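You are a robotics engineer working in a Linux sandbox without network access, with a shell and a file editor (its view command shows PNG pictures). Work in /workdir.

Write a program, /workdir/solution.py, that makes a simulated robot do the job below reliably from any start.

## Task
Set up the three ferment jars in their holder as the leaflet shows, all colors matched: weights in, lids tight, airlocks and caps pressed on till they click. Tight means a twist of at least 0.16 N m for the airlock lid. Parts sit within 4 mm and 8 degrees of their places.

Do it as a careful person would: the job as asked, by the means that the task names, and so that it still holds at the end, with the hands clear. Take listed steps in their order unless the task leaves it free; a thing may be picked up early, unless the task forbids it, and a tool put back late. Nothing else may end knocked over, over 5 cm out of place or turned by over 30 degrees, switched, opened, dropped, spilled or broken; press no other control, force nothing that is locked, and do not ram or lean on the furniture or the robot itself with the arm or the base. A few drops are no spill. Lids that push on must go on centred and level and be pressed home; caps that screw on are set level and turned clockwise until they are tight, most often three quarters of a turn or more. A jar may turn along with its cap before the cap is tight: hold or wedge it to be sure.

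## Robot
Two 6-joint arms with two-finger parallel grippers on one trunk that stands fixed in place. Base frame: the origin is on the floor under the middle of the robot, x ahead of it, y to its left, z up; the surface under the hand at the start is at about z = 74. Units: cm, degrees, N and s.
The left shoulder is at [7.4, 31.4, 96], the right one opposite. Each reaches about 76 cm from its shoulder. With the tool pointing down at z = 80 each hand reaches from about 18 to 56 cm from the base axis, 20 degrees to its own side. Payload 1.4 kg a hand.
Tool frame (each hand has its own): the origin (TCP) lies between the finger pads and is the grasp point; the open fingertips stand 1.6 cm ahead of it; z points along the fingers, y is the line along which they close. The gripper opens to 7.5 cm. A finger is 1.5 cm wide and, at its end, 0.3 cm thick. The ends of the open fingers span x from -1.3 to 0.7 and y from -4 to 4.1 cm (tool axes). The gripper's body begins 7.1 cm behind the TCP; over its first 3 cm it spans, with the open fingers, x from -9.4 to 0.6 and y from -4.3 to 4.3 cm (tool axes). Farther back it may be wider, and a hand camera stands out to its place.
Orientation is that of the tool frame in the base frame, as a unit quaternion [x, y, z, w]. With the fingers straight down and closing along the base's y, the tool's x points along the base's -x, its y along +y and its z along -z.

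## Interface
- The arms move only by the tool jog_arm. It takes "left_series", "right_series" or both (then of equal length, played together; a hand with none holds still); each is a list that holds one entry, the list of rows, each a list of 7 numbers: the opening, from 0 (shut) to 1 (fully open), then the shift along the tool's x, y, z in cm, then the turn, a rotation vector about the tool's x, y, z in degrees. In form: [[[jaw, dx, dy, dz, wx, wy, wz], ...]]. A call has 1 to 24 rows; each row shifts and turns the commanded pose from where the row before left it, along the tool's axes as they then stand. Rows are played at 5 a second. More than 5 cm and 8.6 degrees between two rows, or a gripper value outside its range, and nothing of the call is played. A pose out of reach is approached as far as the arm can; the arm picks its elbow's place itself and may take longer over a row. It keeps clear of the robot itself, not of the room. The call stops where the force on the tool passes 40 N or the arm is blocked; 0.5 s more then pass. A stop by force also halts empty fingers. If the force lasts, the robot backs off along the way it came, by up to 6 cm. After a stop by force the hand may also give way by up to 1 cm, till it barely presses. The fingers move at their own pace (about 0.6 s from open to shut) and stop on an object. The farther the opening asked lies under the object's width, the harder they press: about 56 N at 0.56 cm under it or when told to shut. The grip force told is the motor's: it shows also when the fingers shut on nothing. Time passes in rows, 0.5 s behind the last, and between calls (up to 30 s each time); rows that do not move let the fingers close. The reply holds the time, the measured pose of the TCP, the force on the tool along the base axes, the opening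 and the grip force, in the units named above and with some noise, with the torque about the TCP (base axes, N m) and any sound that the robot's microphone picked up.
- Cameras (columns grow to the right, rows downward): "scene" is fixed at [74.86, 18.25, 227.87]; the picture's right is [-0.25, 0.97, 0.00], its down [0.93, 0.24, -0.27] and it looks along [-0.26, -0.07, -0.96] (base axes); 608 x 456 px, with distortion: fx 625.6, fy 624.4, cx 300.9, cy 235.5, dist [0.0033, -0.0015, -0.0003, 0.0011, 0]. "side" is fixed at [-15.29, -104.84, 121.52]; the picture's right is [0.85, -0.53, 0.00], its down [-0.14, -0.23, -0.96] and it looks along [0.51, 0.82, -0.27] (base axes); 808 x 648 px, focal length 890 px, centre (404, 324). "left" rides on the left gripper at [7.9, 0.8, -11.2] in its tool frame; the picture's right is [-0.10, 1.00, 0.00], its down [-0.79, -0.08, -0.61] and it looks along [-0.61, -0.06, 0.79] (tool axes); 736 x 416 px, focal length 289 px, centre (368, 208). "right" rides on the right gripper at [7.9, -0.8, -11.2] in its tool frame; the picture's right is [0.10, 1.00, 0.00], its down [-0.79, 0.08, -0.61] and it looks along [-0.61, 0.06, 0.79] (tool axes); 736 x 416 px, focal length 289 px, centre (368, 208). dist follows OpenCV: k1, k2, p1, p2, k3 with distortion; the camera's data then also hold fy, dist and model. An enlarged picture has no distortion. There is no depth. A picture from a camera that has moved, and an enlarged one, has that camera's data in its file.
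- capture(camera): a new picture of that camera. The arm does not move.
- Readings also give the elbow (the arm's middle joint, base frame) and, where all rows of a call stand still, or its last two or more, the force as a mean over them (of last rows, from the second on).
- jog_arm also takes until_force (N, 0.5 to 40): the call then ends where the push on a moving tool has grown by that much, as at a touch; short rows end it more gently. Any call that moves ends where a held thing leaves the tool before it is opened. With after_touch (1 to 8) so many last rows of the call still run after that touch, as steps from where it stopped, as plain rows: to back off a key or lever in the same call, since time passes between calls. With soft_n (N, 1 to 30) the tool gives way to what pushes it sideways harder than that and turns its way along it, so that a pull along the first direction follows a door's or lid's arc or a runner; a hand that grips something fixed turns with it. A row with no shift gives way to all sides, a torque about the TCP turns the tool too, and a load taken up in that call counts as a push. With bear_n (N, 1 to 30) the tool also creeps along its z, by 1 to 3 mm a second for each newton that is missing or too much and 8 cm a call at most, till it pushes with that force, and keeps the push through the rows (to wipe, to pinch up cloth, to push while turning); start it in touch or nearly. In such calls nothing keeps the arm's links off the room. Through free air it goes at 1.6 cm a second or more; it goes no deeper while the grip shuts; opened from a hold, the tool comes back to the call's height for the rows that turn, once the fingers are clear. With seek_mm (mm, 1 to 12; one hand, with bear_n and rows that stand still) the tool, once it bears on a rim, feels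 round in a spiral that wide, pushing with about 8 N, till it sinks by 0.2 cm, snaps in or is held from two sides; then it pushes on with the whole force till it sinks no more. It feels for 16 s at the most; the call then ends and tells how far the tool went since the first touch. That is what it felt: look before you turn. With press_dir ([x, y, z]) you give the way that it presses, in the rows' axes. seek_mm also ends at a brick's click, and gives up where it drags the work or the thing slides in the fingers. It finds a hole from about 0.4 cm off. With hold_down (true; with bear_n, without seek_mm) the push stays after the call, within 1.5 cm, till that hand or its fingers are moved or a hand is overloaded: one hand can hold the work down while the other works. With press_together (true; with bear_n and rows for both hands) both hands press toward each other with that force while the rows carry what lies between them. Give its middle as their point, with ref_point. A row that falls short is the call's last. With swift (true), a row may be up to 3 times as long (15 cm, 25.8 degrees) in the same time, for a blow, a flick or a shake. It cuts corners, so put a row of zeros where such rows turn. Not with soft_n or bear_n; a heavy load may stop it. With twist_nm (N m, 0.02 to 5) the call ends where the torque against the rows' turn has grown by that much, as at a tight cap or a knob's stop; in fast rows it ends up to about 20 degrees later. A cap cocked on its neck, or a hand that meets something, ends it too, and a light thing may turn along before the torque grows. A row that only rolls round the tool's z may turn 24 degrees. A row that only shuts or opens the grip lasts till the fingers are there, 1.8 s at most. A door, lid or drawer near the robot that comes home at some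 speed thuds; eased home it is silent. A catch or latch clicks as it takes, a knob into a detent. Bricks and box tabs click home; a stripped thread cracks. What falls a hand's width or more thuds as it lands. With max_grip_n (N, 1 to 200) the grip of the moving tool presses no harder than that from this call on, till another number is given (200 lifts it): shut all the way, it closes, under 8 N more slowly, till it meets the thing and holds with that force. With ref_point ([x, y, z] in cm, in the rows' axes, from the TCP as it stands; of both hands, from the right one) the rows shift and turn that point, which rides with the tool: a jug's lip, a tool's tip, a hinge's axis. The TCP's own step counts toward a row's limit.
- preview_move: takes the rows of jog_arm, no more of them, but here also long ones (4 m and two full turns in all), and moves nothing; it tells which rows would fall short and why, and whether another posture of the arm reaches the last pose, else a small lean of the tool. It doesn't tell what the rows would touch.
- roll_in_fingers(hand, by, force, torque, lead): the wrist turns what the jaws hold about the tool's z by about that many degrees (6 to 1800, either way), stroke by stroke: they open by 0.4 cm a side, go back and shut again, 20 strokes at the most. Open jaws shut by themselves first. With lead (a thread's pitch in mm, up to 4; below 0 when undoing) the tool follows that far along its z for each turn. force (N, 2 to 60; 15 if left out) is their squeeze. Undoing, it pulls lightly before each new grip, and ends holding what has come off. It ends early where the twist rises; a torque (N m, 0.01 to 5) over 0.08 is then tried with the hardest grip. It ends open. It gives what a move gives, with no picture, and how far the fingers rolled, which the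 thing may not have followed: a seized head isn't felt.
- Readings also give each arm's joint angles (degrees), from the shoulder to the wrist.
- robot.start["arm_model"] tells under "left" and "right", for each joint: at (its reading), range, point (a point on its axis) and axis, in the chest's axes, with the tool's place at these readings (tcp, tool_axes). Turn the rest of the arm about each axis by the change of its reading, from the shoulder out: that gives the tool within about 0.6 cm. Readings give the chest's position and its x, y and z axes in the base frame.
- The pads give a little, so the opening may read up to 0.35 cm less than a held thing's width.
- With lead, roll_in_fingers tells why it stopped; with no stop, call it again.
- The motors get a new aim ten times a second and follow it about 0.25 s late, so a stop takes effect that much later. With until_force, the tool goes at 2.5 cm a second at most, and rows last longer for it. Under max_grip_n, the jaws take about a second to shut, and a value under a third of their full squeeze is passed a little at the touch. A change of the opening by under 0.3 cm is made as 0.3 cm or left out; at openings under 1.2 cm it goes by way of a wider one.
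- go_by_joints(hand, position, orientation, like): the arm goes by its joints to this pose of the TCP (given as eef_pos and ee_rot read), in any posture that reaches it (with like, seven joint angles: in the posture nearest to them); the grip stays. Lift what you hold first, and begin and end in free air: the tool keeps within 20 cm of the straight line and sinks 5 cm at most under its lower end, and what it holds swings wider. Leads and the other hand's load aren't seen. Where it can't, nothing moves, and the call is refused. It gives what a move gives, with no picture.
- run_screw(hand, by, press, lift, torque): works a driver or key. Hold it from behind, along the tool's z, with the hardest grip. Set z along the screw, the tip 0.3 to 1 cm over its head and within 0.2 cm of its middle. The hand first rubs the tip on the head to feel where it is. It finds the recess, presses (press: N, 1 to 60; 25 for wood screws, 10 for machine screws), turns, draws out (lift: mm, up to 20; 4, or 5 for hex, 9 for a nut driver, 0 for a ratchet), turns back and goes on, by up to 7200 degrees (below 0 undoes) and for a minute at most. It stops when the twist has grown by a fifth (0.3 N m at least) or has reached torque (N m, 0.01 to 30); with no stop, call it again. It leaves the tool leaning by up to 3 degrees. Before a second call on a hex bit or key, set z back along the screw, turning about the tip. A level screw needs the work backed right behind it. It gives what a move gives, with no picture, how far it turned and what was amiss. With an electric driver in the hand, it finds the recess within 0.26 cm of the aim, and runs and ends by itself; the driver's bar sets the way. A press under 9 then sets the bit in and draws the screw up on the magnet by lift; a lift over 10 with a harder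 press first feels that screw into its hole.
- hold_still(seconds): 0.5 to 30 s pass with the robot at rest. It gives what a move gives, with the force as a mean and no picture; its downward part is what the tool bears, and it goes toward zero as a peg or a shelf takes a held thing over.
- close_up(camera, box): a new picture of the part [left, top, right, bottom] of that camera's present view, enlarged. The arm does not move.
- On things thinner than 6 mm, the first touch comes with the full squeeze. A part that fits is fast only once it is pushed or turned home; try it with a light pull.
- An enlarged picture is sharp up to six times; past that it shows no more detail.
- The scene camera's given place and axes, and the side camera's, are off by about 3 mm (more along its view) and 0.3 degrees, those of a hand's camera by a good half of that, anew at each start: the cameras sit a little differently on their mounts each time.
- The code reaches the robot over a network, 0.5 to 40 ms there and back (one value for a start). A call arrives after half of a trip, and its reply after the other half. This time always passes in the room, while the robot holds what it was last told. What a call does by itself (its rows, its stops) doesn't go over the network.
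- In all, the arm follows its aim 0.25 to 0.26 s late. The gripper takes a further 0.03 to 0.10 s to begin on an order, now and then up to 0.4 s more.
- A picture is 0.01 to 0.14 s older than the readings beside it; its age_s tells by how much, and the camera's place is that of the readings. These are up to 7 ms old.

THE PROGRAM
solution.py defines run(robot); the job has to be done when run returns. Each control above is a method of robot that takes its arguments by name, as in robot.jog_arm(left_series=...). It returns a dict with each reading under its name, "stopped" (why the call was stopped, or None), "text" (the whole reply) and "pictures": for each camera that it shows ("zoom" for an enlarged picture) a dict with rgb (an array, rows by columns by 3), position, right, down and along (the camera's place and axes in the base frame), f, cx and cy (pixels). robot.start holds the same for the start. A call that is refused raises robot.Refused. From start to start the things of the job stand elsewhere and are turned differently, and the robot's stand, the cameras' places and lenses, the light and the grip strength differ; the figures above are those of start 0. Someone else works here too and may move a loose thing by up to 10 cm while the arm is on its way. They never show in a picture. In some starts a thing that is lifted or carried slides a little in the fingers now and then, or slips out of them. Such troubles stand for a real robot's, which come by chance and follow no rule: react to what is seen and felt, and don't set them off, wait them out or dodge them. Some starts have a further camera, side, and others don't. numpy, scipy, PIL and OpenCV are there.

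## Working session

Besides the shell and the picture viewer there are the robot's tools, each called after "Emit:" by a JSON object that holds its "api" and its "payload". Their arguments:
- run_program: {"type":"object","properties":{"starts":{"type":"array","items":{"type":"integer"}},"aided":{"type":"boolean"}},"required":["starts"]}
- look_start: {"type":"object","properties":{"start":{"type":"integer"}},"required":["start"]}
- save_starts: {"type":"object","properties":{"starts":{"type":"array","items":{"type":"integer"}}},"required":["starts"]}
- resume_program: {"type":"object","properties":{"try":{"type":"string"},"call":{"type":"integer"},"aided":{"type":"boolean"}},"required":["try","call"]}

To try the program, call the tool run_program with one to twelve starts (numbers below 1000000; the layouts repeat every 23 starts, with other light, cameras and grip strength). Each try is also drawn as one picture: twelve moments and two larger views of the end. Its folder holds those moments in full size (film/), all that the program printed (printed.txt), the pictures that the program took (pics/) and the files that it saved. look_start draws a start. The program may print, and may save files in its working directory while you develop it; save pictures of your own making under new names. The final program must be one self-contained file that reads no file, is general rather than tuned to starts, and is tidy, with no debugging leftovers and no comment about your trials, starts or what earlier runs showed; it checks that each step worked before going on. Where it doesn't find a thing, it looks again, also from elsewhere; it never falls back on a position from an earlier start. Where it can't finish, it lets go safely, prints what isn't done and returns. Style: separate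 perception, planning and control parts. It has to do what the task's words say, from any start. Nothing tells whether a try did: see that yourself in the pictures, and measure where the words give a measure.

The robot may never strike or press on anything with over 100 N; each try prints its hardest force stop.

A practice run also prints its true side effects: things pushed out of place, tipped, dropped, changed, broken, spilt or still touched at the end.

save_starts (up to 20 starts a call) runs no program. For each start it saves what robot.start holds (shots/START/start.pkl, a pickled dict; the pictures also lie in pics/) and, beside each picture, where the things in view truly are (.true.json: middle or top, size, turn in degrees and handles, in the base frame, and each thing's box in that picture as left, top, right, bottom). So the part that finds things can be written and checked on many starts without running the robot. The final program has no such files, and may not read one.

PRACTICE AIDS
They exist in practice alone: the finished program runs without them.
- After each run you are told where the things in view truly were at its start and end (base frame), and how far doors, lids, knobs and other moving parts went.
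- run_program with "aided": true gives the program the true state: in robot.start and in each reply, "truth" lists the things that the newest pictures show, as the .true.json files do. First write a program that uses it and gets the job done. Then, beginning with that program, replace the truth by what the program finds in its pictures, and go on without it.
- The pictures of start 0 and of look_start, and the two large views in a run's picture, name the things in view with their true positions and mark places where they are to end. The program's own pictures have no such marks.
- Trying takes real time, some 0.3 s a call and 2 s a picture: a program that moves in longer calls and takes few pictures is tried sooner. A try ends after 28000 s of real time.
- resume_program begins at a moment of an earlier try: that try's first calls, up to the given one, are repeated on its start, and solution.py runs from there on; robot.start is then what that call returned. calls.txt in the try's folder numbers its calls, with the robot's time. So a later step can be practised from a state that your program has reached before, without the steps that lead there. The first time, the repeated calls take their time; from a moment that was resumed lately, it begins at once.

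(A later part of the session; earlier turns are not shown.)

View /workdir/tmp/a.png

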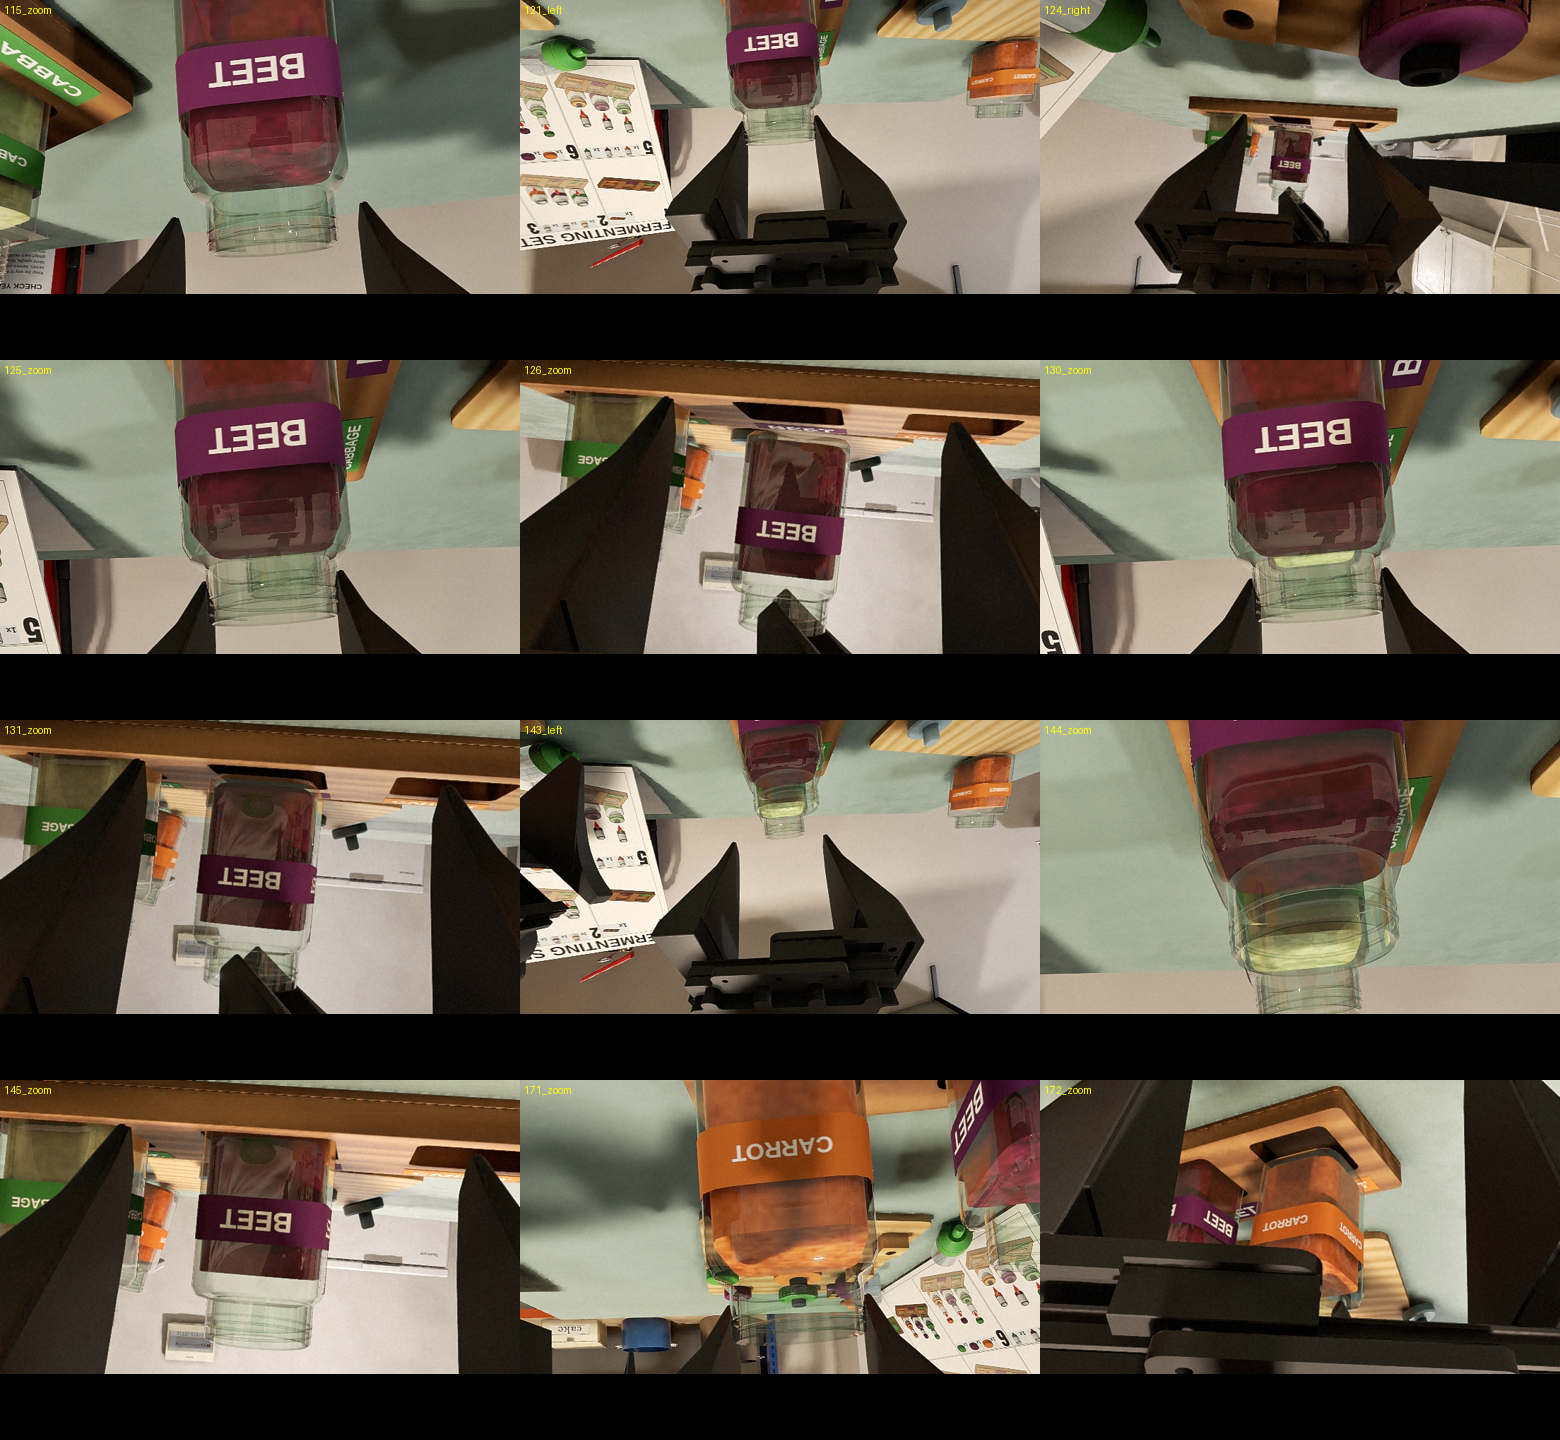

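```bash
cd /workdir && python - <<'E'
from PIL import Image
import glob
d='runs/037_start215/pics/'
names=['170_right','193_zoom','202_left','204_zoom','225_right','227_zoom','235_zoom','246_left','248_zoom','271_right','273_zoom','280_zoom','290_left','292_zoom','314_right','316_zoom','330_left','332_zoom']
ims=[Image.open(d+n+'.png').convert('RGB') for n in names]
W,H=520,295
M=Image.new('RGB',(W*3,H*6))
from PIL import ImageDraw
for i,(n,im) in enumerate(zip(names,ims)):
    im=im.rotate(180)
    im.thumbnail((W,H)); M.paste(im,((i%3)*W,(i//3)*H)); ImageDraw.Draw(M).text(((i%3)*W+4,(i//3)*H+4),n,fill='yellow')
M.save('tmp/a.png')
E
ls runs/037_start215/pics | grep png | sed -n '92,200p' | tr '\n' ' '; cat src/h_skills.py
```

```text
331_zoom.png 332_zoom.png 338_right.png 339_zoom.png 342_zoom.png 348_right.png 349_zoom.png 352_zoom.png 353_zoom.png 354_zoom.png 355_right.png 356_zoom.png 357_zoom.png 358_zoom.png 359_right.png 360_zoom.png 361_zoom.png 362_zoom.png 363_right.png 364_zoom.png 365_zoom.png 366_zoom.png 367_right.png 371_right.png 372_zoom.png 373_zoom.png 374_zoom.png 378_right.png 379_zoom.png 385_zoom.png 

# ======================================================================================
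# Control: the skills of the hands
# ======================================================================================

SEARCH = ((0, 0), (0, 0), (0.15, 0), (-0.15, 0), (0, 0.15), (0, -0.15))     # where a part is tried, from its seat
TURNING_GRIP, PRESSING_GRIP = 40, 200
SNUG_TWIST, TIGHT_TWIST = 0.15, 0.4     # N m as read, with the joints' friction; the task asks for 0.16
THREAD_LENGTH = 540 * DEG               # the turn that takes a lid from its rest to its seat
SNAPPING = ('airlock', 'cap')
PUSHES = (13, 19, 25, 31)


def hand_for(arm, seat):
    """The hand's pose that brings the held part to a seat with the least turn."""
    part = arm.held
    R = rot(turn_between(part.T[:3, 2], seat[:3, 2])) @ part.T[:3, :3]
    if part.kind == 'jar':
        R = rot(-seat[:3, 2] * wrap(heading(R[:, 0] @ seat[:3, :3]), np.pi / 2)) @ R
    return pose(seat[:3, 3], R) @ inv(part.local)


def misfit(T, seat):
    """How far a part at T is beside a seat and above it, and how many degrees it leans."""
    offset = apply(inv(seat), T[:3, 3])
    return np.linalg.norm(offset[:2]), offset[2], angle_between(T[:3, 2], seat[:3, 2]) / DEG


class Skills:
    """Takes, carries and fits parts, and raises Trouble where a step's check fails."""

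    def __init__(self, arms, world, eyes):
        self.arms, self.world, self.eyes = arms, world, eyes
        self.spotter = None     # the free arm, while it looks at a seat from the side

    # ---- getting about

    def other(self, arm):
        return self.arms[arm is self.arms[0]]

    def go(self, arm, goal):
        """Takes a hand, with what it holds, to a pose by a clear route."""
        points = HAND_POINTS.at(max(arm.width, arm.opening))
        if arm.held:
            points = np.vstack([points, apply(arm.held.local, arm.held.shape.skin[::5])])
        else:
            arm.anchor()
        route = plan_route(arm, self.other(arm), goal, points, self.world.known([arm.held]))
        if route is None:
            raise NoRoute(f'the {arm.name} arm has no clear route')
        arm.travel(route)

    def park(self, arm):
        goal = polar_pose(arm, *PARKING)
        if np.linalg.norm(goal[:3, 3] - arm.T[:3, 3]) > 4:
            self.go(arm, goal)

    def park_free_hands(self):
        self.spotter = None
        for arm in self.arms * 2:
            with contextlib.suppress(Trouble):
                if not arm.held:
                    self.park(arm)

    def make_room_for(self, arm):
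        self.spotter = None
        self.park(self.other(arm))

    def look_out(self, arm, points, things, eye, elevations):
        """Takes a free hand to where it sees these points from another side than eye. Tells if it got there."""
        arm.opening = arm.OPEN
        for goal in plan_lookouts(arm, self.other(arm), points, things, eye, elevations):
            with contextlib.suppress(Trouble):
                self.go(arm, goal)
                self.eyes.watch(arm)
                return True
        return False

    def post_spotter(self, arm, part):
        """Has the free hand look at a part's seat from the side, if it can get to such a place."""
        if self.spotter is None:
            below = self.world.below(part)
            radius = min(part.shape.radius, below.shape.radius)
            points = np.vstack([outline(SPECS[part.kind].travel + z, radius, count=8)
                                for z in (-4 * (part.kind != 'jar'), -1, 0, 1)])
            if self.look_out(self.other(arm), apply(self.world.seat(part), points), self.world.known([part, below]),
                             apply(arm.T, arm.mount[:3, 3]), (10, 20, 32)):
                self.spotter = self.other(arm)

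    def examine(self, part):
        """Looks from above and from two sides at a part that may lie any way."""
        guess = part.T
        points, middle = apply(guess, part.shape.extent[::5]), apply(guess, part.shape.middle)
        around = middle + (0.6 * part.shape.reach + 1) * box((-1, -1, -1), (1, 1, 1))
        near, far = sorted(self.arms, key=lambda arm: np.linalg.norm(middle - arm.chain.points[0]))
        self.park_free_hands()
        shots = [self.eyes.shoot(self.eyes.scene, around, 6)]
        for arm in (near, far, near):
            if len(shots) < 3 and self.look_out(arm, points, self.world.known([part]), shots[-1].view().eye, (40, 52)):
                shots.append(self.eyes.shoot(arm, around, 6))
        self.eyes.examine(shots, part, guess)

    # ---- taking and letting go

    def take_hold(self, arm, part, grip, goal, squeeze):
        """Looks at a part from close by, and shuts the fingers on it near this pose of the hand. Gives that pose."""
        part.tried.add(grip)
        self.make_room_for(arm)
        arm.opening = widest_opening(arm, goal, grip.width, self.world.known([part]))
        self.go(arm, standoff(arm, goal))
        thought = apply(part.T, part.shape.middle)
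        if not self.eyes.watch(arm) and part.seated:
            raise Trouble('the holder has moved')
        if part.local is None or np.linalg.norm(apply(part.T, part.shape.middle) - thought) > 1.5:
            raise Trouble(f'the {part} has moved')
        fit = self.eyes.inspect(arm, part)
        if fit.score < 0.33:
            part.lose()
            raise Trouble(f'the {part} is not where it was')
        part.T = fit.T
        things, poses = self.world.known([part]), part.T @ grip.offsets
        turns = np.array([np.linalg.norm(difference(T, goal)[3:]) for T in poses])
        poses = poses[turns <= (turns.min() if part.seated else 25 * DEG)]
        goal = best_pose(arm, poses, grip.width + 1.2, things, 1.5)[1]
        if goal is None:
            raise Trouble(f'the {part} needs another grasp')
        arm.opening = widest_opening(arm, goal, grip.width, things)
        self.approach(arm, goal)
        goal = self.centre_fingers(arm, part, goal)
        self.shut(arm, part, grip, squeeze)
        return goal

    def approach(self, arm, goal):
        """Brings the hand into line behind a pose, and in along that line."""
        back = (arm.T[:3, 3] - goal[:3, 3]) @ way_out(goal)
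        behind, near = (shifted(goal, distance * way_out(goal)) for distance in (back, min(back, 2.2)))
        if np.linalg.norm(apply(behind, PINCH) - apply(arm.T, PINCH)) > 0.8:
            arm.line(behind, 0.9)
        arm.line(near, 0.9)
        arm.settle(near, apply(near, PINCH), 0.18, 0.4, 1.2, 3)
        arm.line(goal, 0.9)

    def centre_fingers(self, arm, part, goal):
        """Nudges the open fingers till a picture shows them round the part as meant. Gives the hand's pose for that."""
        for _ in range(3):
            arm.settle(goal, apply(goal, PINCH), 0.15, 0.2, 1.0, 3)
            fit = self.eyes.inspect(arm, part)
            if fit.score > 0.33:
                pinch = apply(goal, PINCH)
                goal = shifted(goal, apply(fit.T @ inv(part.T), pinch) - pinch)
                part.T = fit.T
            miss = np.linalg.norm(apply(goal, PINCH) - apply(arm.T, PINCH))
            if miss < 0.35:
                break
        if miss > min(0.5 + 0.1 * len(part.tried), 0.9):
            self.back_off(arm)
            raise Trouble(f'the fingers stay {miss:.1f} cm from their place on the {part}')
        return goal

    def shut(self, arm, part, grip, squeeze):
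        arm.set_opening(0, squeeze)
        if abs(arm.width - grip.width) > 0.55:
            raise Trouble(f'the fingers closed to {arm.width:.1f} cm on the {part}')
        part.attach(arm)
        part.local[1, 3] -= apply(part.local, grip.height * UP)[1]
        arm.held, arm.grip, arm.setbacks = part, grip, 0

    def pick(self, arm, part, grip):
        spec = SPECS[part.kind]
        self.take_hold(arm, part, grip, best_grasp(arm, grip, part.T, self.world.known([part]))[1], spec.squeeze)
        arm.bear(spec.weight, 1)
        arm.line(shifted(arm.T, 2.3 * UP), 0.8)
        self.check_hold(arm)

    def check_hold(self, arm):
        if not arm.holds():
            raise Trouble(f'the {arm.held} has left the hand')

    def open_hand(self, arm, opening):
        arm.bear(0.0)
        if arm.held:
            arm.held.attach(self.world.holder if arm.held.seated else None)
            arm.held = None
        arm.set_opening(min(opening, arm.OPEN))

    def release(self, arm):
        """Opens the fingers where they are and draws the hand back."""
        self.open_hand(arm, arm.width + 1.3)
        self.back_off(arm)

    def back_off(self, arm):
        arm.line(standoff(arm, arm.T), 1.0)

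    def lower(self, arm, goal):
        """Lowers the held part till it rests. Gives how far above the goal that is."""
        arm.line(shifted(goal, -0.5 * UP), 0.45, free=False)
        arm.bear(-1.5, 1)
        return arm.T[2, 3] - goal[2, 3]

    def remeasure(self, arm, shots, slide):
        """Notes how the held part now sits between the fingers."""
        self.check_hold(arm)
        part, fit = arm.held, self.eyes.measure_held(shots, arm, slide)
        if fit.merit < 0.3:
            fit = self.eyes.find_in_hand([shot.camera for shot in shots], arm)
        swing, part.T = angle_between(part.T[:3, 2], fit.T[:3, 2]), fit.T
        if swing > 15 * DEG:
            raise Trouble(f'the {part} has turned in the fingers')

    def set_down(self, arm, spot):
        """Puts the held part on the table."""
        part = arm.held
        self.make_room_for(arm)
        hands = spot @ spins(part.kind) @ inv(part.local)
        goal = best_pose(arm, hands, arm.grip.width + 1.2, self.world.known([part]), 2.5)[1]
        if goal is None:
            raise BadHold(f'the {part} cannot be set down there')
        self.go(arm, shifted(goal, 1.5 * UP))
        self.eyes.watch(arm)
        self.remeasure(arm, [self.eyes.shoot(arm, apply(part.T, 1.2 * part.shape.corners))], 0.3)
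        self.lower(arm, hand_for(arm, spot))
        self.release(arm)
        fit = self.eyes.inspect(arm, part)
        part.T = fit.T
        part.upset = fit.score < 0.42 or np.abs(tilt_of(fit.T) - SPECS[part.kind].tilts).min() > 10

    # ---- bringing a part into its seat

    def line_up(self, arm, slide):
        """Measures the held part and the thing below it in the same pictures. Gives the part's seat."""
        shots, seat = self.eyes.view_seat(arm.held, arm, self.spotter)
        self.remeasure(arm, shots, slide)
        return seat

    def hover(self, arm, seat, nudge):
        """Brings the held part to just above the rim, nudged aside by that much. Gives the seat as seen from there."""
        part, spec = arm.held, SPECS[arm.held.kind]
        for _ in range(3):
            goal = shifted(hand_for(arm, seat), nudge + spec.travel * UP)
            if goal[2, 3] > arm.T[2, 3] - 1.2:
                arm.line(shifted(arm.T, (goal[2, 3] - arm.T[2, 3] + 1.6) * UP), 0.6, load=spec.weight)
            arm.line(shifted(goal, UP), 0.6)
            arm.descend(shifted(goal, 0.4 * UP), part.T[:3, 3])
            seat = self.line_up(arm, 0.12)
            aside, height, lean = misfit(part.T, shifted(seat, nudge))
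            if aside < spec.leeway and height > spec.travel + 0.1 and lean < 2.5:
                break
        return seat

    def insert(self, arm):
        """Lowers the held part into its seat, trying again and nearby if it comes to rest on the rim."""
        part, spec = arm.held, SPECS[arm.held.kind]
        self.make_room_for(arm)
        offsets = spins(part.kind) @ inv(part.local)
        _, goal, drop = best_release(arm, part.kind, offsets, arm.grip.width, self.world.seat(part),
                                     self.world.known([part]))
        if goal is None or not arm.grip.final:
            raise BadHold(f'the {part} cannot be fitted as it is held')
        self.go(arm, shifted(goal, (spec.travel + 1.6 - drop) * UP))
        if not self.eyes.watch(arm):
            raise Trouble('the holder has moved')
        self.post_spotter(arm, part)
        seat = self.line_up(arm, 0.3)
        for x, y in SEARCH:
            seat = self.hover(arm, seat, (x, y, 0))
            goal = shifted(hand_for(arm, seat), (x, y, 0))
            arm.descend(shifted(goal, (spec.travel - 0.3) * UP), part.T[:3, 3])
            clicks = arm.clicks
            height = self.lower(arm, shifted(goal, (drop + spec.rest) * UP)) + drop + spec.rest
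            part.engaged = part.kind in SNAPPING and arm.clicks > clicks
            part.seated = part.engaged or height < spec.travel - 0.35
            if not part.engaged and (spec.rest or not part.seated):
                seat = self.line_up(arm, 0.25)
                aside, height, lean = misfit(part.T, seat)
                part.seated = aside < 0.3 and height < (spec.rest + spec.travel) / 2 and lean < 5
            if part.seated:
                return
        raise BadHold(f'the {part} does not go in')

    def confirm(self, arm, part, fastened):
        """Looks from two sides at a part that has been let go at its seat, and notes how it sits."""
        spec = SPECS[part.kind]
        self.world.put_in_seat(part, fastened)
        part.fitted = False
        self.eyes.watch(arm)
        self.post_spotter(arm, part)
        shots, seat = self.eyes.view_seat(part, arm, self.spotter)
        part.attach(None)
        part.T = shifted(seat, UP * (0 if fastened else spec.rest))
        fit = self.eyes.measure(shots, part, pose_doubt(part, part.T, 0.25, 0.4, 4, 3))
        aside, height, lean = misfit(fit.T, seat)
        if fit.score < 0.28 and not part.engaged:
            part.lose(fallen=True)
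            raise Trouble(f'the {part} does not show in its place')
        astray = aside > 0.45 or height > spec.rest + 0.4 or lean > 7
        if astray and not part.engaged:
            part.T, part.seated = fit.T, False
            raise Trouble(f'the {part} is {aside:.1f} cm beside its seat, {height:.1f} cm above it '
                          f'and leans by {lean:.0f} degrees')
        self.world.put_in_seat(part, fastened and (part.kind in SNAPPING or height < 0.35 and not astray))

    # ---- fastening

    def press(self, arm):
        """Presses the held part down, harder and harder. Tells if it has clicked."""
        part, clicks = arm.held, arm.clicks
        with contextlib.suppress(Stopped):
            arm.set_opening(0, PRESSING_GRIP)
            for force in np.unique(np.minimum(PUSHES, arm.hardest_push(arm.T))):
                if arm.clicks == clicks and not part.engaged:
                    arm.push(force)
        part.engaged |= arm.clicks > clicks
        return part.engaged

    def twist(self, arm, centre, arc, step, torque):
        """Turns the held lid clockwise till the twist has grown by torque. Gives the turn, and if that ended it."""
        start, stiff = arm.T, False
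        arm.bear(-3.0)
        angles = np.linspace(0, arc, int(arc / step - 0.01) + 2)[1:]
        poses = np.array([turned(start, -angle * UP, centre) for angle in angles])
        try:
            arm.follow(arm.joints_for(poses), free=False, twist_nm=torque)
        except Stopped as stop:
            if 'torque' not in str(stop):
                raise
            stiff = True
        return wrap(difference(start, arm.T)[5] - arc / 2) + arc / 2, stiff

    def screw(self, arm, start, arc):
        """Turns the held lid stroke by stroke, each that long from the hand's pose start. Tells if it came tight.

        Near the thread's end, or once the twist has grown, the strokes are slow and harder, till they stall.
        """
        lid, grip = arm.held, arm.grip
        centre, total, stiff, stalls = lid.T[:3, 3], 0.0, False, 0
        for _ in range(int(THREAD_LENGTH / arc) + 8):
            loose = THREAD_LENGTH - 20 * DEG - total
            if loose > 8 * DEG and not stiff:
                turn, stiff = self.twist(arm, centre, min(arc, loose), 7.5 * DEG, SNUG_TWIST)
            else:
                turn, stiff = self.twist(arm, centre, min(arc, 30 * DEG), 1.25 * DEG, TIGHT_TWIST)
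                stalls = (stalls + 1) * stiff
            total += turn
            lid.engaged |= total > np.pi
            if stalls >= (2 if total > 0.9 * THREAD_LENGTH else 3) and turn < 10 * DEG:
                return True
            self.open_hand(arm, 7.3)
            goal = shifted(start, -min(total / THREAD_LENGTH, 1) * SPECS['lid'].rest * UP)
            angles = np.linspace(max(turn, 0), 0, int(abs(turn) / (7.5 * DEG)) + 2)[1:]
            arm.follow(arm.joints_for(np.array([turned(goal, -angle * UP, centre) for angle in angles])))
            arm.settle(goal, apply(arm.T, PINCH), 0.2, 0.3, 2.0, 3)
            self.shut(arm, lid, grip, TURNING_GRIP)
        return False

    def fasten(self, part):
        """Screws or presses a seated part home, from a new hold where need be, lets go and checks it."""
        arm = part.base if part.base in self.arms else None
        if arm and part.kind == 'lid':
            self.release(arm)
            self.world.put_in_seat(part, False)
            arm = None
        if arm is None:
            plan, squeeze = (plan_turn, TURNING_GRIP) if part.kind == 'lid' else (plan_press, SPECS[part.kind].squeeze)
            hold = plan(self.arms, part, self.world.known([part]))
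            if hold.arm is None:
                part.tried.clear()
                raise Trouble(f'no hand can get hold of the {part}')
            arm = hold.arm
            start = self.take_hold(arm, part, hold.grip, hold.T, squeeze)
        if part.kind == 'lid':
            fastened = self.screw(arm, start, hold.arc)
        else:
            fastened = not SPECS[part.kind].rest or self.press(arm)
        self.release(arm)
        self.confirm(arm, part, fastened)
        if not part.fitted:
            raise Trouble(f'the {part} is not yet home')

    # ---- after trouble

    def withdraw(self, arm):
        """Gets a hand clear of its work. It keeps what it carries."""
        if arm.held and arm.held.seated:
            self.world.put_in_seat(arm.held, False)
        elif arm.held and not arm.holds():
            arm.held.lose(fallen=True)
            arm.held = None
        if arm.held and not arm.held.seated:
            goal = shifted(arm.T, 2 * UP)
            if np.isfinite(arm.strain(goal)):
                arm.line(goal, 0.8, load=SPECS[arm.held.kind].weight)
        else:
            self.release(arm)

    def look_in_seat(self, part):
        """Looks whether a part that has gone astray has fallen into its seat."""
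        above = Thing(part.kind, T=shifted(self.world.seat(part), (SPECS[part.kind].travel + 1) * UP))
        hold = plan_press(self.arms, above, self.world.known())
        if hold.arm is not None:
            self.make_room_for(hold.arm)
            hold.arm.opening = min(hold.grip.width + 1.2, hold.arm.OPEN)
            self.go(hold.arm, standoff(hold.arm, hold.T))
            self.confirm(hold.arm, part, part.engaged if part.kind in SNAPPING else part.kind != 'lid')

    def put_away(self, arm):
        """Sets the held part down on a free spot, as near to its usual way up as can be."""
        spot = plan_set_down(arm, self.world.known([arm.held]))
        if spot is None:
            raise Trouble(f'there is no room to set the {arm.held} down')
        self.set_down(arm, spot)
```

View /workdir/tmp/a.png

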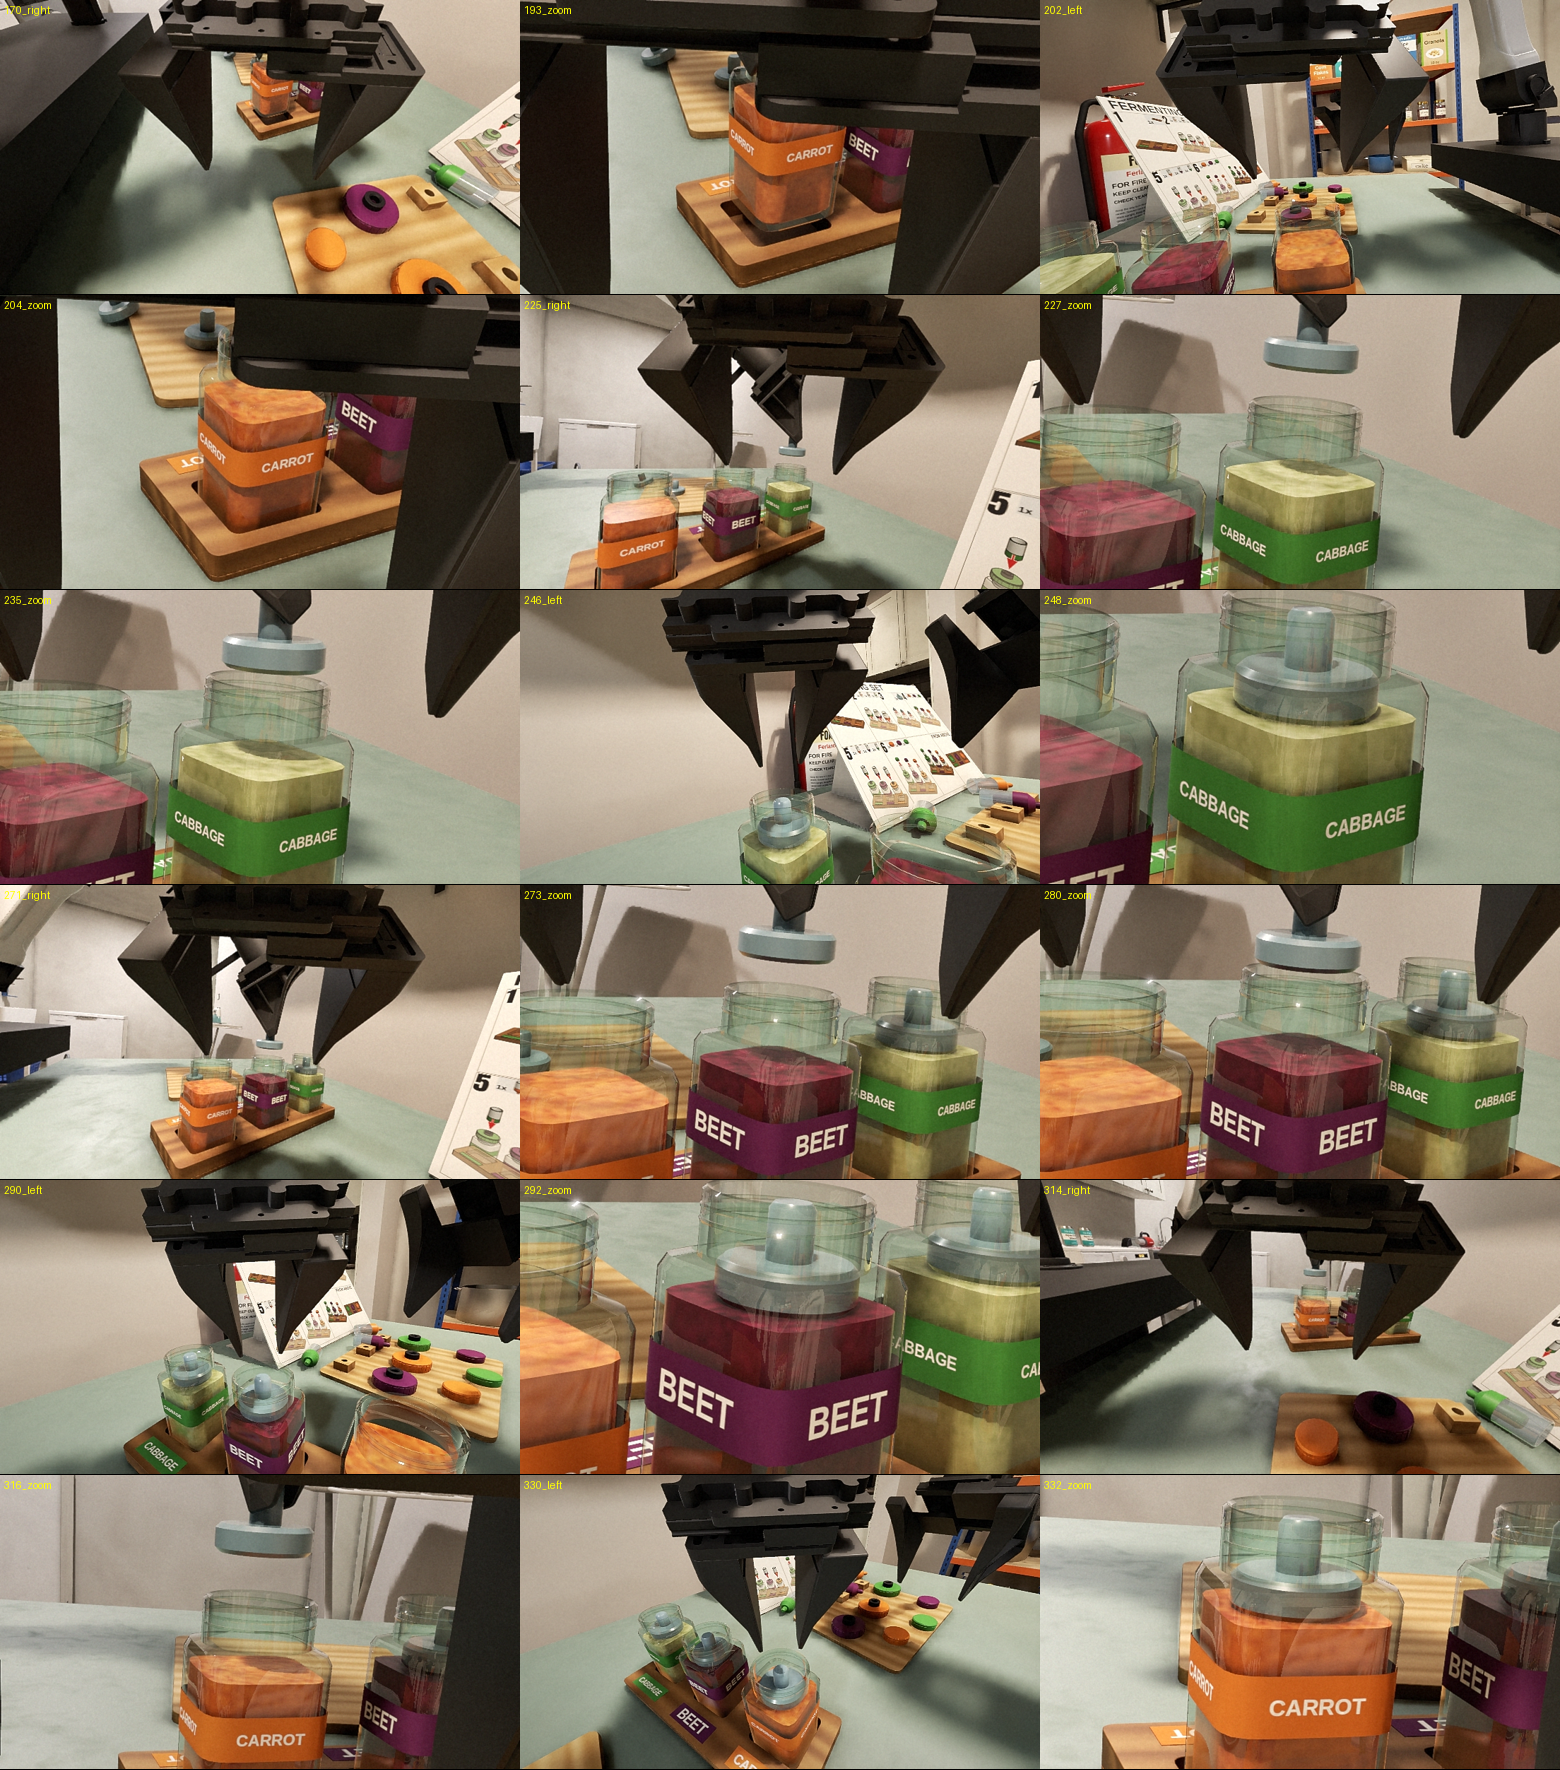

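```bash
cd /workdir && python - <<'E'
from PIL import Image
import glob
d='runs/037_start215/pics/'
names=['330_left','338_right','348_right','349_zoom','352_zoom','353_zoom','355_right','356_zoom','367_right']
ims=[Image.open(d+n+'.png').convert('RGB') for n in names]
W,H=640,400
M=Image.new('RGB',(W*3,H*3))
from PIL import ImageDraw
for i,(n,im) in enumerate(zip(names,ims)):
    im=im.rotate(180)
    im.thumbnail((W,H)); M.paste(im,((i%3)*W,(i//3)*H)); ImageDraw.Draw(M).text(((i%3)*W+4,(i//3)*H+4),n,fill='yellow')
M.save('tmp/a.png')
E
sed -n 285,352p runs/037_start215/calls.txt | tr '\n' ';'; ls runs/037_start215/film; cat src/g_control.py
```

```text
285 390.2 s jog_arm;286 391.0 s jog_arm;287 391.0 s close_up;288 391.5 s close_up;289 393.3 s jog_arm;290 394.1 s jog_arm;291 396.2 s jog_arm;292 396.9 s jog_arm;293 397.9 s jog_arm;294 399.0 s jog_arm;295 400.6 s jog_arm;296 400.6 s capture;297 401.3 s close_up;298 401.9 s close_up;299 404.9 s go_by_joints;300 409.4 s jog_arm;301 410.2 s go_by_joints;302 413.1 s jog_arm;303 413.2 s capture;304 413.8 s close_up;305 415.8 s jog_arm;306 416.9 s jog_arm;307 416.9 s close_up;308 419.4 s jog_arm;309 420.2 s jog_arm;310 421.3 s jog_arm;311 427.1 s jog_arm;312 428.1 s jog_arm;313 428.1 s capture;314 428.6 s close_up;315 433.8 s jog_arm;316 433.9 s close_up;317 433.9 s close_up;318 433.9 s close_up;319 434.0 s capture;320 447.4 s close_up;321 447.5 s close_up;322 447.5 s close_up;323 447.6 s capture;324 451.3 s close_up;325 451.4 s close_up;326 451.4 s close_up;327 451.4 s capture;328 455.4 s close_up;329 455.4 s close_up;330 455.4 s close_up;331 455.5 s capture;332 460.4 s jog_arm;333 465.7 s jog_arm;334 465.7 s capture;335 465.9 s close_up;336 466.2 s close_up;337 467.8 s close_up;338 481.1 s jog_arm;339 484.7 s jog_arm;340 484.7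 s capture;341 485.0 s close_up;342 486.9 s jog_arm;343 487.6 s jog_arm;344 488.7 s jog_arm;345 489.6 s jog_arm;346 491.2 s jog_arm;347 491.2 s close_up;348 492.5 s go_by_joints;349 498.0 s jog_arm;350 498.9 s jog_arm;00_0s.png
01_26s.png
02_70s.png
03_96s.png
04_121s.png
05_156s.png
06_187s.png
07_233s.png
08_275s.png
09_345s.png
10_409s.png
11_499s.png


# ======================================================================================
# Control: one arm, with soft joints that stick
# ======================================================================================

class Trouble(Exception):
    """A step did not go as meant."""


class Stopped(Trouble):
    """The robot cut a move short."""


class NoRoute(Trouble):
    """Something is in an arm's way."""


class BadHold(Trouble):
    """A part has to be put down and taken anew."""


class Arm:
    """Drives an arm through the angles that its joints aim at, and tells where its hand truly is."""

    STIFFNESS = np.array([7500, 7000, 7000, 1300, 1300, 1300.0])        # N cm per radian
    FRICTION = np.radians([0.32, 0.62, 0.22, 0.38, 0.42, 0.33])         # how far a joint trails its aim
    SCATTER = np.radians([0.09, 0.12, 0.1, 0.13, 0.13, 0.13])           # how well it makes a small step
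    PLAY = np.radians([0.14, 0, 0, 0, 0, 0])                            # how far it may be from its motor's angle
    OPEN = 7.5

    def __init__(self, robot, name, calibration):
        self.robot, self.name, self.errors = robot, name, calibration.errors[name]
        self.chain = Chain(robot.start['arm_model'][name], np.array(robot.start['chest position']))
        self.clicks = 0
        self.q = np.radians(robot.start[f'{name}_joint angles'])[self.chain.real]
        self.read(robot.start)
        self.aim = self.motors
        self.lead = np.array([-self.FRICTION, self.FRICTION])
        self.opening = self.width
        self.load = 0.0
        self.held, self.grip, self.setbacks = None, None, 0
        self.lens = robot.start['pictures'][name]
        self.mount = inv(self.chain.forward(self.motors)) @ View(self.lens).camera

    def read(self, reply):
        def get(key):
            return np.array(reply[f'{self.name}_{key}'], float)

        self.motors = np.radians(get('joint angles'))[self.chain.real]
        self.locate(pose(get('eef_pos'), Rotation.from_quat(get('ee_rot')).as_matrix()))
        self.width = float(get('width'))
        self.clicks += any(sound in str(reply.get('heard')) for sound in ('snap', 'click'))
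        self.reply = reply

    def locate(self, reading):
        """Refines the motors' angles by a reading of the tool's pose. The joints follow where their play ends."""
        weight = 1 / np.r_[[0.012] * 3, [0.05 * DEG] * 3]
        J = self.chain.jacobian(self.motors) * weight[:, None]
        gap = difference(reading, self.chain.forward(self.motors)) * weight
        self.motors = self.motors + np.linalg.solve(J.T @ J + np.eye(6) / (0.04 * DEG) ** 2, J.T @ gap)
        self.q = np.clip(self.q, self.motors - self.PLAY, self.motors + self.PLAY)

    # ---- where the hand truly is

    def _corrections(self):
        e = self.errors
        return shifted(turned(np.eye(4), e[9:12], self.chain.points[0]), e[6:9]), pose(e[12:15], rot(e[15:]))

    def pose_at(self, q):
        base, tool = self._corrections()
        return base @ self.chain.forward(q + self.errors[:6]) @ tool

    def joints_for(self, T):
        base, tool = self._corrections()
        return self.chain.inverse(inv(base) @ T @ inv(tool)) - self.errors[:6]

    @property
    def T(self):
        return self.pose_at(self.q)

    def sensitivity(self, q):
        """How the hand's true pose changes with each of the arm's errors."""
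        T = self.pose_at(q)
        return np.c_[self.chain.jacobian(q), transport(T[:3, 3] - self.chain.points[0]),
                     np.kron(np.eye(2), T[:3, :3])]

    @property
    def shape(self):
        return gripper_shape(round(self.width, 1))

    def holds(self):
        return self.width > self.grip.width - 0.7

    def strain(self, T):
        return self.chain.strain(self.joints_for(T))

    def hardest_push(self, T):
        """How hard the hand at T can push down before it lags its aim so far that it counts as blocked."""
        q = self.joints_for(T)
        return 21 / np.linalg.norm(self.chain.jacobian(q)[:3] @ self.give(UP, q=q))

    # ---- motion

    def give(self, force, point=None, torque=(0, 0, 0), q=None):
        """How far the joints must aim beyond their angles for the hand to exert this force and torque."""
        J = self.chain.jacobian(self.q if q is None else q, point)
        return J.T @ np.r_[force, np.multiply(torque, 100)] / self.STIFFNESS

    def rows_between(self, start, end):
        """The fewest rows that take the aim evenly from start to end."""
        for count in itertools.count(1):
            poses = self.chain.forward(np.linspace(start, end, count + 1))
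            steps = np.linalg.inv(poses[:-1]) @ poses[1:]
            rows = np.c_[steps[:, :3, 3], Rotation.from_matrix(steps[:, :3, :3]).as_rotvec() / DEG]
            if (np.linalg.norm(rows.reshape(-1, 2, 3), axis=2) < (4.6, 8.2)).all():
                return np.c_[np.full(count, np.clip(self.opening / self.OPEN, 0, 1)), rows].tolist()

    def play(self, aims, **options):
        """Sends these aims, one row each, and more where they lie far apart."""
        rows = [row for start, end in itertools.pairwise([self.aim, *aims]) for row in self.rows_between(start, end)]
        self.aim = np.array(aims[-1])
        for at in range(0, len(rows), 24):
            self.heed(self.robot.jog_arm(**{f'{self.name}_series': [rows[at:at + 24]]}, **options))

    def anchor(self):
        """Tells the robot the aim outright: rows only add to its own, which a stop of either arm sets back."""
        T, angles = self.chain.forward(self.aim), np.array(self.reply[f'{self.name}_joint angles'], float)
        with contextlib.suppress(self.robot.Refused):
            self.heed(self.robot.go_by_joints(hand=self.name, position=T[:3, 3].tolist(), like=angles.tolist(),
                                              orientation=Rotation.from_matrix(T[:3, :3]).as_quat().tolist()))

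    def heed(self, reply):
        self.read(reply)
        if reply['stopped']:
            self.aim, self.load = self.motors, 0.0
            raise Stopped(reply['stopped'])

    def follow(self, path, load=None, free=True, **options):
        """Takes the joints through these angles, each led by as much as friction and load hold it back.

        load is the weight that the hand is to bear by the end; below zero, it presses down.
        """
        if not np.isfinite(path).all():
            raise Trouble(f'the {self.name} arm cannot reach there')
        loads = np.linspace(self.load, self.load if load is None else load, len(path) + 1)[1:]
        aims, before, sense = [], self.q, np.zeros(6, int)
        lead = self.aim - self.q - self.give(UP * self.load)
        lead = np.clip(lead, *self.lead)
        for q, self.load in zip(path, loads):
            moves = np.abs(q - before) > 0.04 * DEG
            sense = np.where(moves, np.sign(q - before), sense).astype(int)
            lead = np.where(moves, self.lead[(sense > 0).astype(int), range(6)], lead)
            before = np.where(moves, q, before)
            aims.append(q + lead + self.give(UP * self.load, q=q))
        self.play(aims, **options)
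        if free and np.abs(path[-1] - self.q).max() > 6 * DEG:
            self.play([self.q])
            self.aim, self.load = self.motors, 0.0
            raise Stopped(f'the {self.name} arm was held up')
        if free and 'leant on' in self.reply['text']:
            raise Stopped('an arm has touched something')
        if free:
            miss = np.clip(path[-1] - self.q, -self.FRICTION, self.FRICTION) * (sense != 0)
            self.lead += np.where([sense < 0, sense > 0], 0.6, 0.15) * miss
            middle = np.clip(self.lead.mean(0), -0.8 * DEG, 0.8 * DEG)
            half = np.clip(np.diff(self.lead, axis=0)[0] / 2, 0.6 * self.FRICTION, 1.7 * self.FRICTION)
            self.lead = np.array([middle - half, middle + half])

    def travel(self, path):
        """Follows a long path of joint angles at an even pace, with a gentle start and end."""
        path, step = np.vstack([self.q, path]), 2.6 if self.held else 3.5
        poses = self.chain.forward(path)
        steps = np.array([difference(b, a) for a, b in zip(poses, poses[1:])])
        length = np.maximum(np.linalg.norm(steps[:, :3], axis=1) / step,
                            np.linalg.norm(steps[:, 3:], axis=1) / (7 * DEG))
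        along = np.r_[0, np.cumsum(length + 1e-6)]
        pace = np.r_[0.4, 0.8, np.ones(max(0, int(along[-1] - 1.3))), 0.7, 0.3]
        at = np.cumsum(pace) / pace.sum() * along[-1]
        self.follow(np.array([np.interp(at, along, joint) for joint in path.T]).T)

    def line(self, goal, step=1.2, **options):
        """Moves the hand straight to a pose."""
        self.follow(self.joints_for(straight(self.T, goal, step, 6 * DEG)), **options)

    def settle(self, goal, point=None, across=0.05, height=0.2, turn=0.7, tries=6):
        """Nudges the fewest joints till a point that rides with the hand is within these bounds of its goal."""
        local = np.zeros(3) if point is None else apply(inv(self.T), point)
        weight = 1 / np.r_[across, across, height, [turn * DEG] * 3]
        for _ in range(tries):
            T = self.T
            gap = np.r_[apply(goal, local) - apply(T, local), difference(goal, T)[3:]] * weight
            if np.abs(gap).max() < 1:
                return True
            J = self.chain.jacobian(self.q, apply(T, local)) * weight[:, None]
            options = []
            for used in map(np.array, itertools.product((0, 1), repeat=6)):
                A = J * used
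                step = np.linalg.solve(A.T @ A + np.eye(6) / (3 * DEG) ** 2, A.T @ gap)
                cost = ((gap - A @ step) ** 2).sum() + 0.5 * ((A * self.SCATTER) ** 2).sum()
                options.append((cost if used.any() else np.inf, step))
            self.follow([self.q + min(options, key=lambda option: option[0])[1]])
        return False

    def descend(self, goal, point):
        """Sinks to a pose in small steps, and keeps a point that rides with the hand right over its place there."""
        local = apply(inv(self.T), point)
        target = apply(goal, local)
        sense = np.sign(self.aim[0] - self.q[0] - self.lead[:, 0].mean())
        for _ in range(int((point[2] - target[2]) / 0.3) + 3):
            point = apply(self.T, local)
            if point[2] < target[2] + 0.12:
                break
            J = self.chain.jacobian(self.q, point)
            outward = np.cross(J[3:, 1], UP)
            swing, ahead, rise = np.linalg.solve(np.column_stack([J[:3, 0], outward, UP]), target - point)
            step = np.linalg.solve(J, np.r_[0.7 * ahead * outward + max(-0.3, rise - 0.05) * UP, 0, 0, 0])
            if np.linalg.norm(swing * J[:3, 0]) > 0.04:
                step[0] = 0.9 * swing + 0.7 * (np.sign(swing) - sense) * self.FRICTION[0]
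                sense = np.sign(swing)
            self.play([self.aim + step])

    def bear(self, load, rows=2):
        """Stays in place and bears this weight; below zero, it presses down."""
        self.follow([self.q] * rows, load, False)

    def push(self, force):
        """Pushes straight down with this force for a moment, and eases off again."""
        self.load = -2.0
        loads = np.r_[-force * np.array([0.25, 0.5, 0.7, 0.85, 1, 1, 1, 1, 0.8, 0.6, 0.4, 0.2]), self.load]
        self.play([self.q + self.give(load * UP) for load in loads])

    def set_opening(self, opening, force=None):
        """Moves the fingers while the arm stands still."""
        self.opening = opening
        self.play([self.aim] * 2, **({} if force is None else {'max_grip_n': force}))
```

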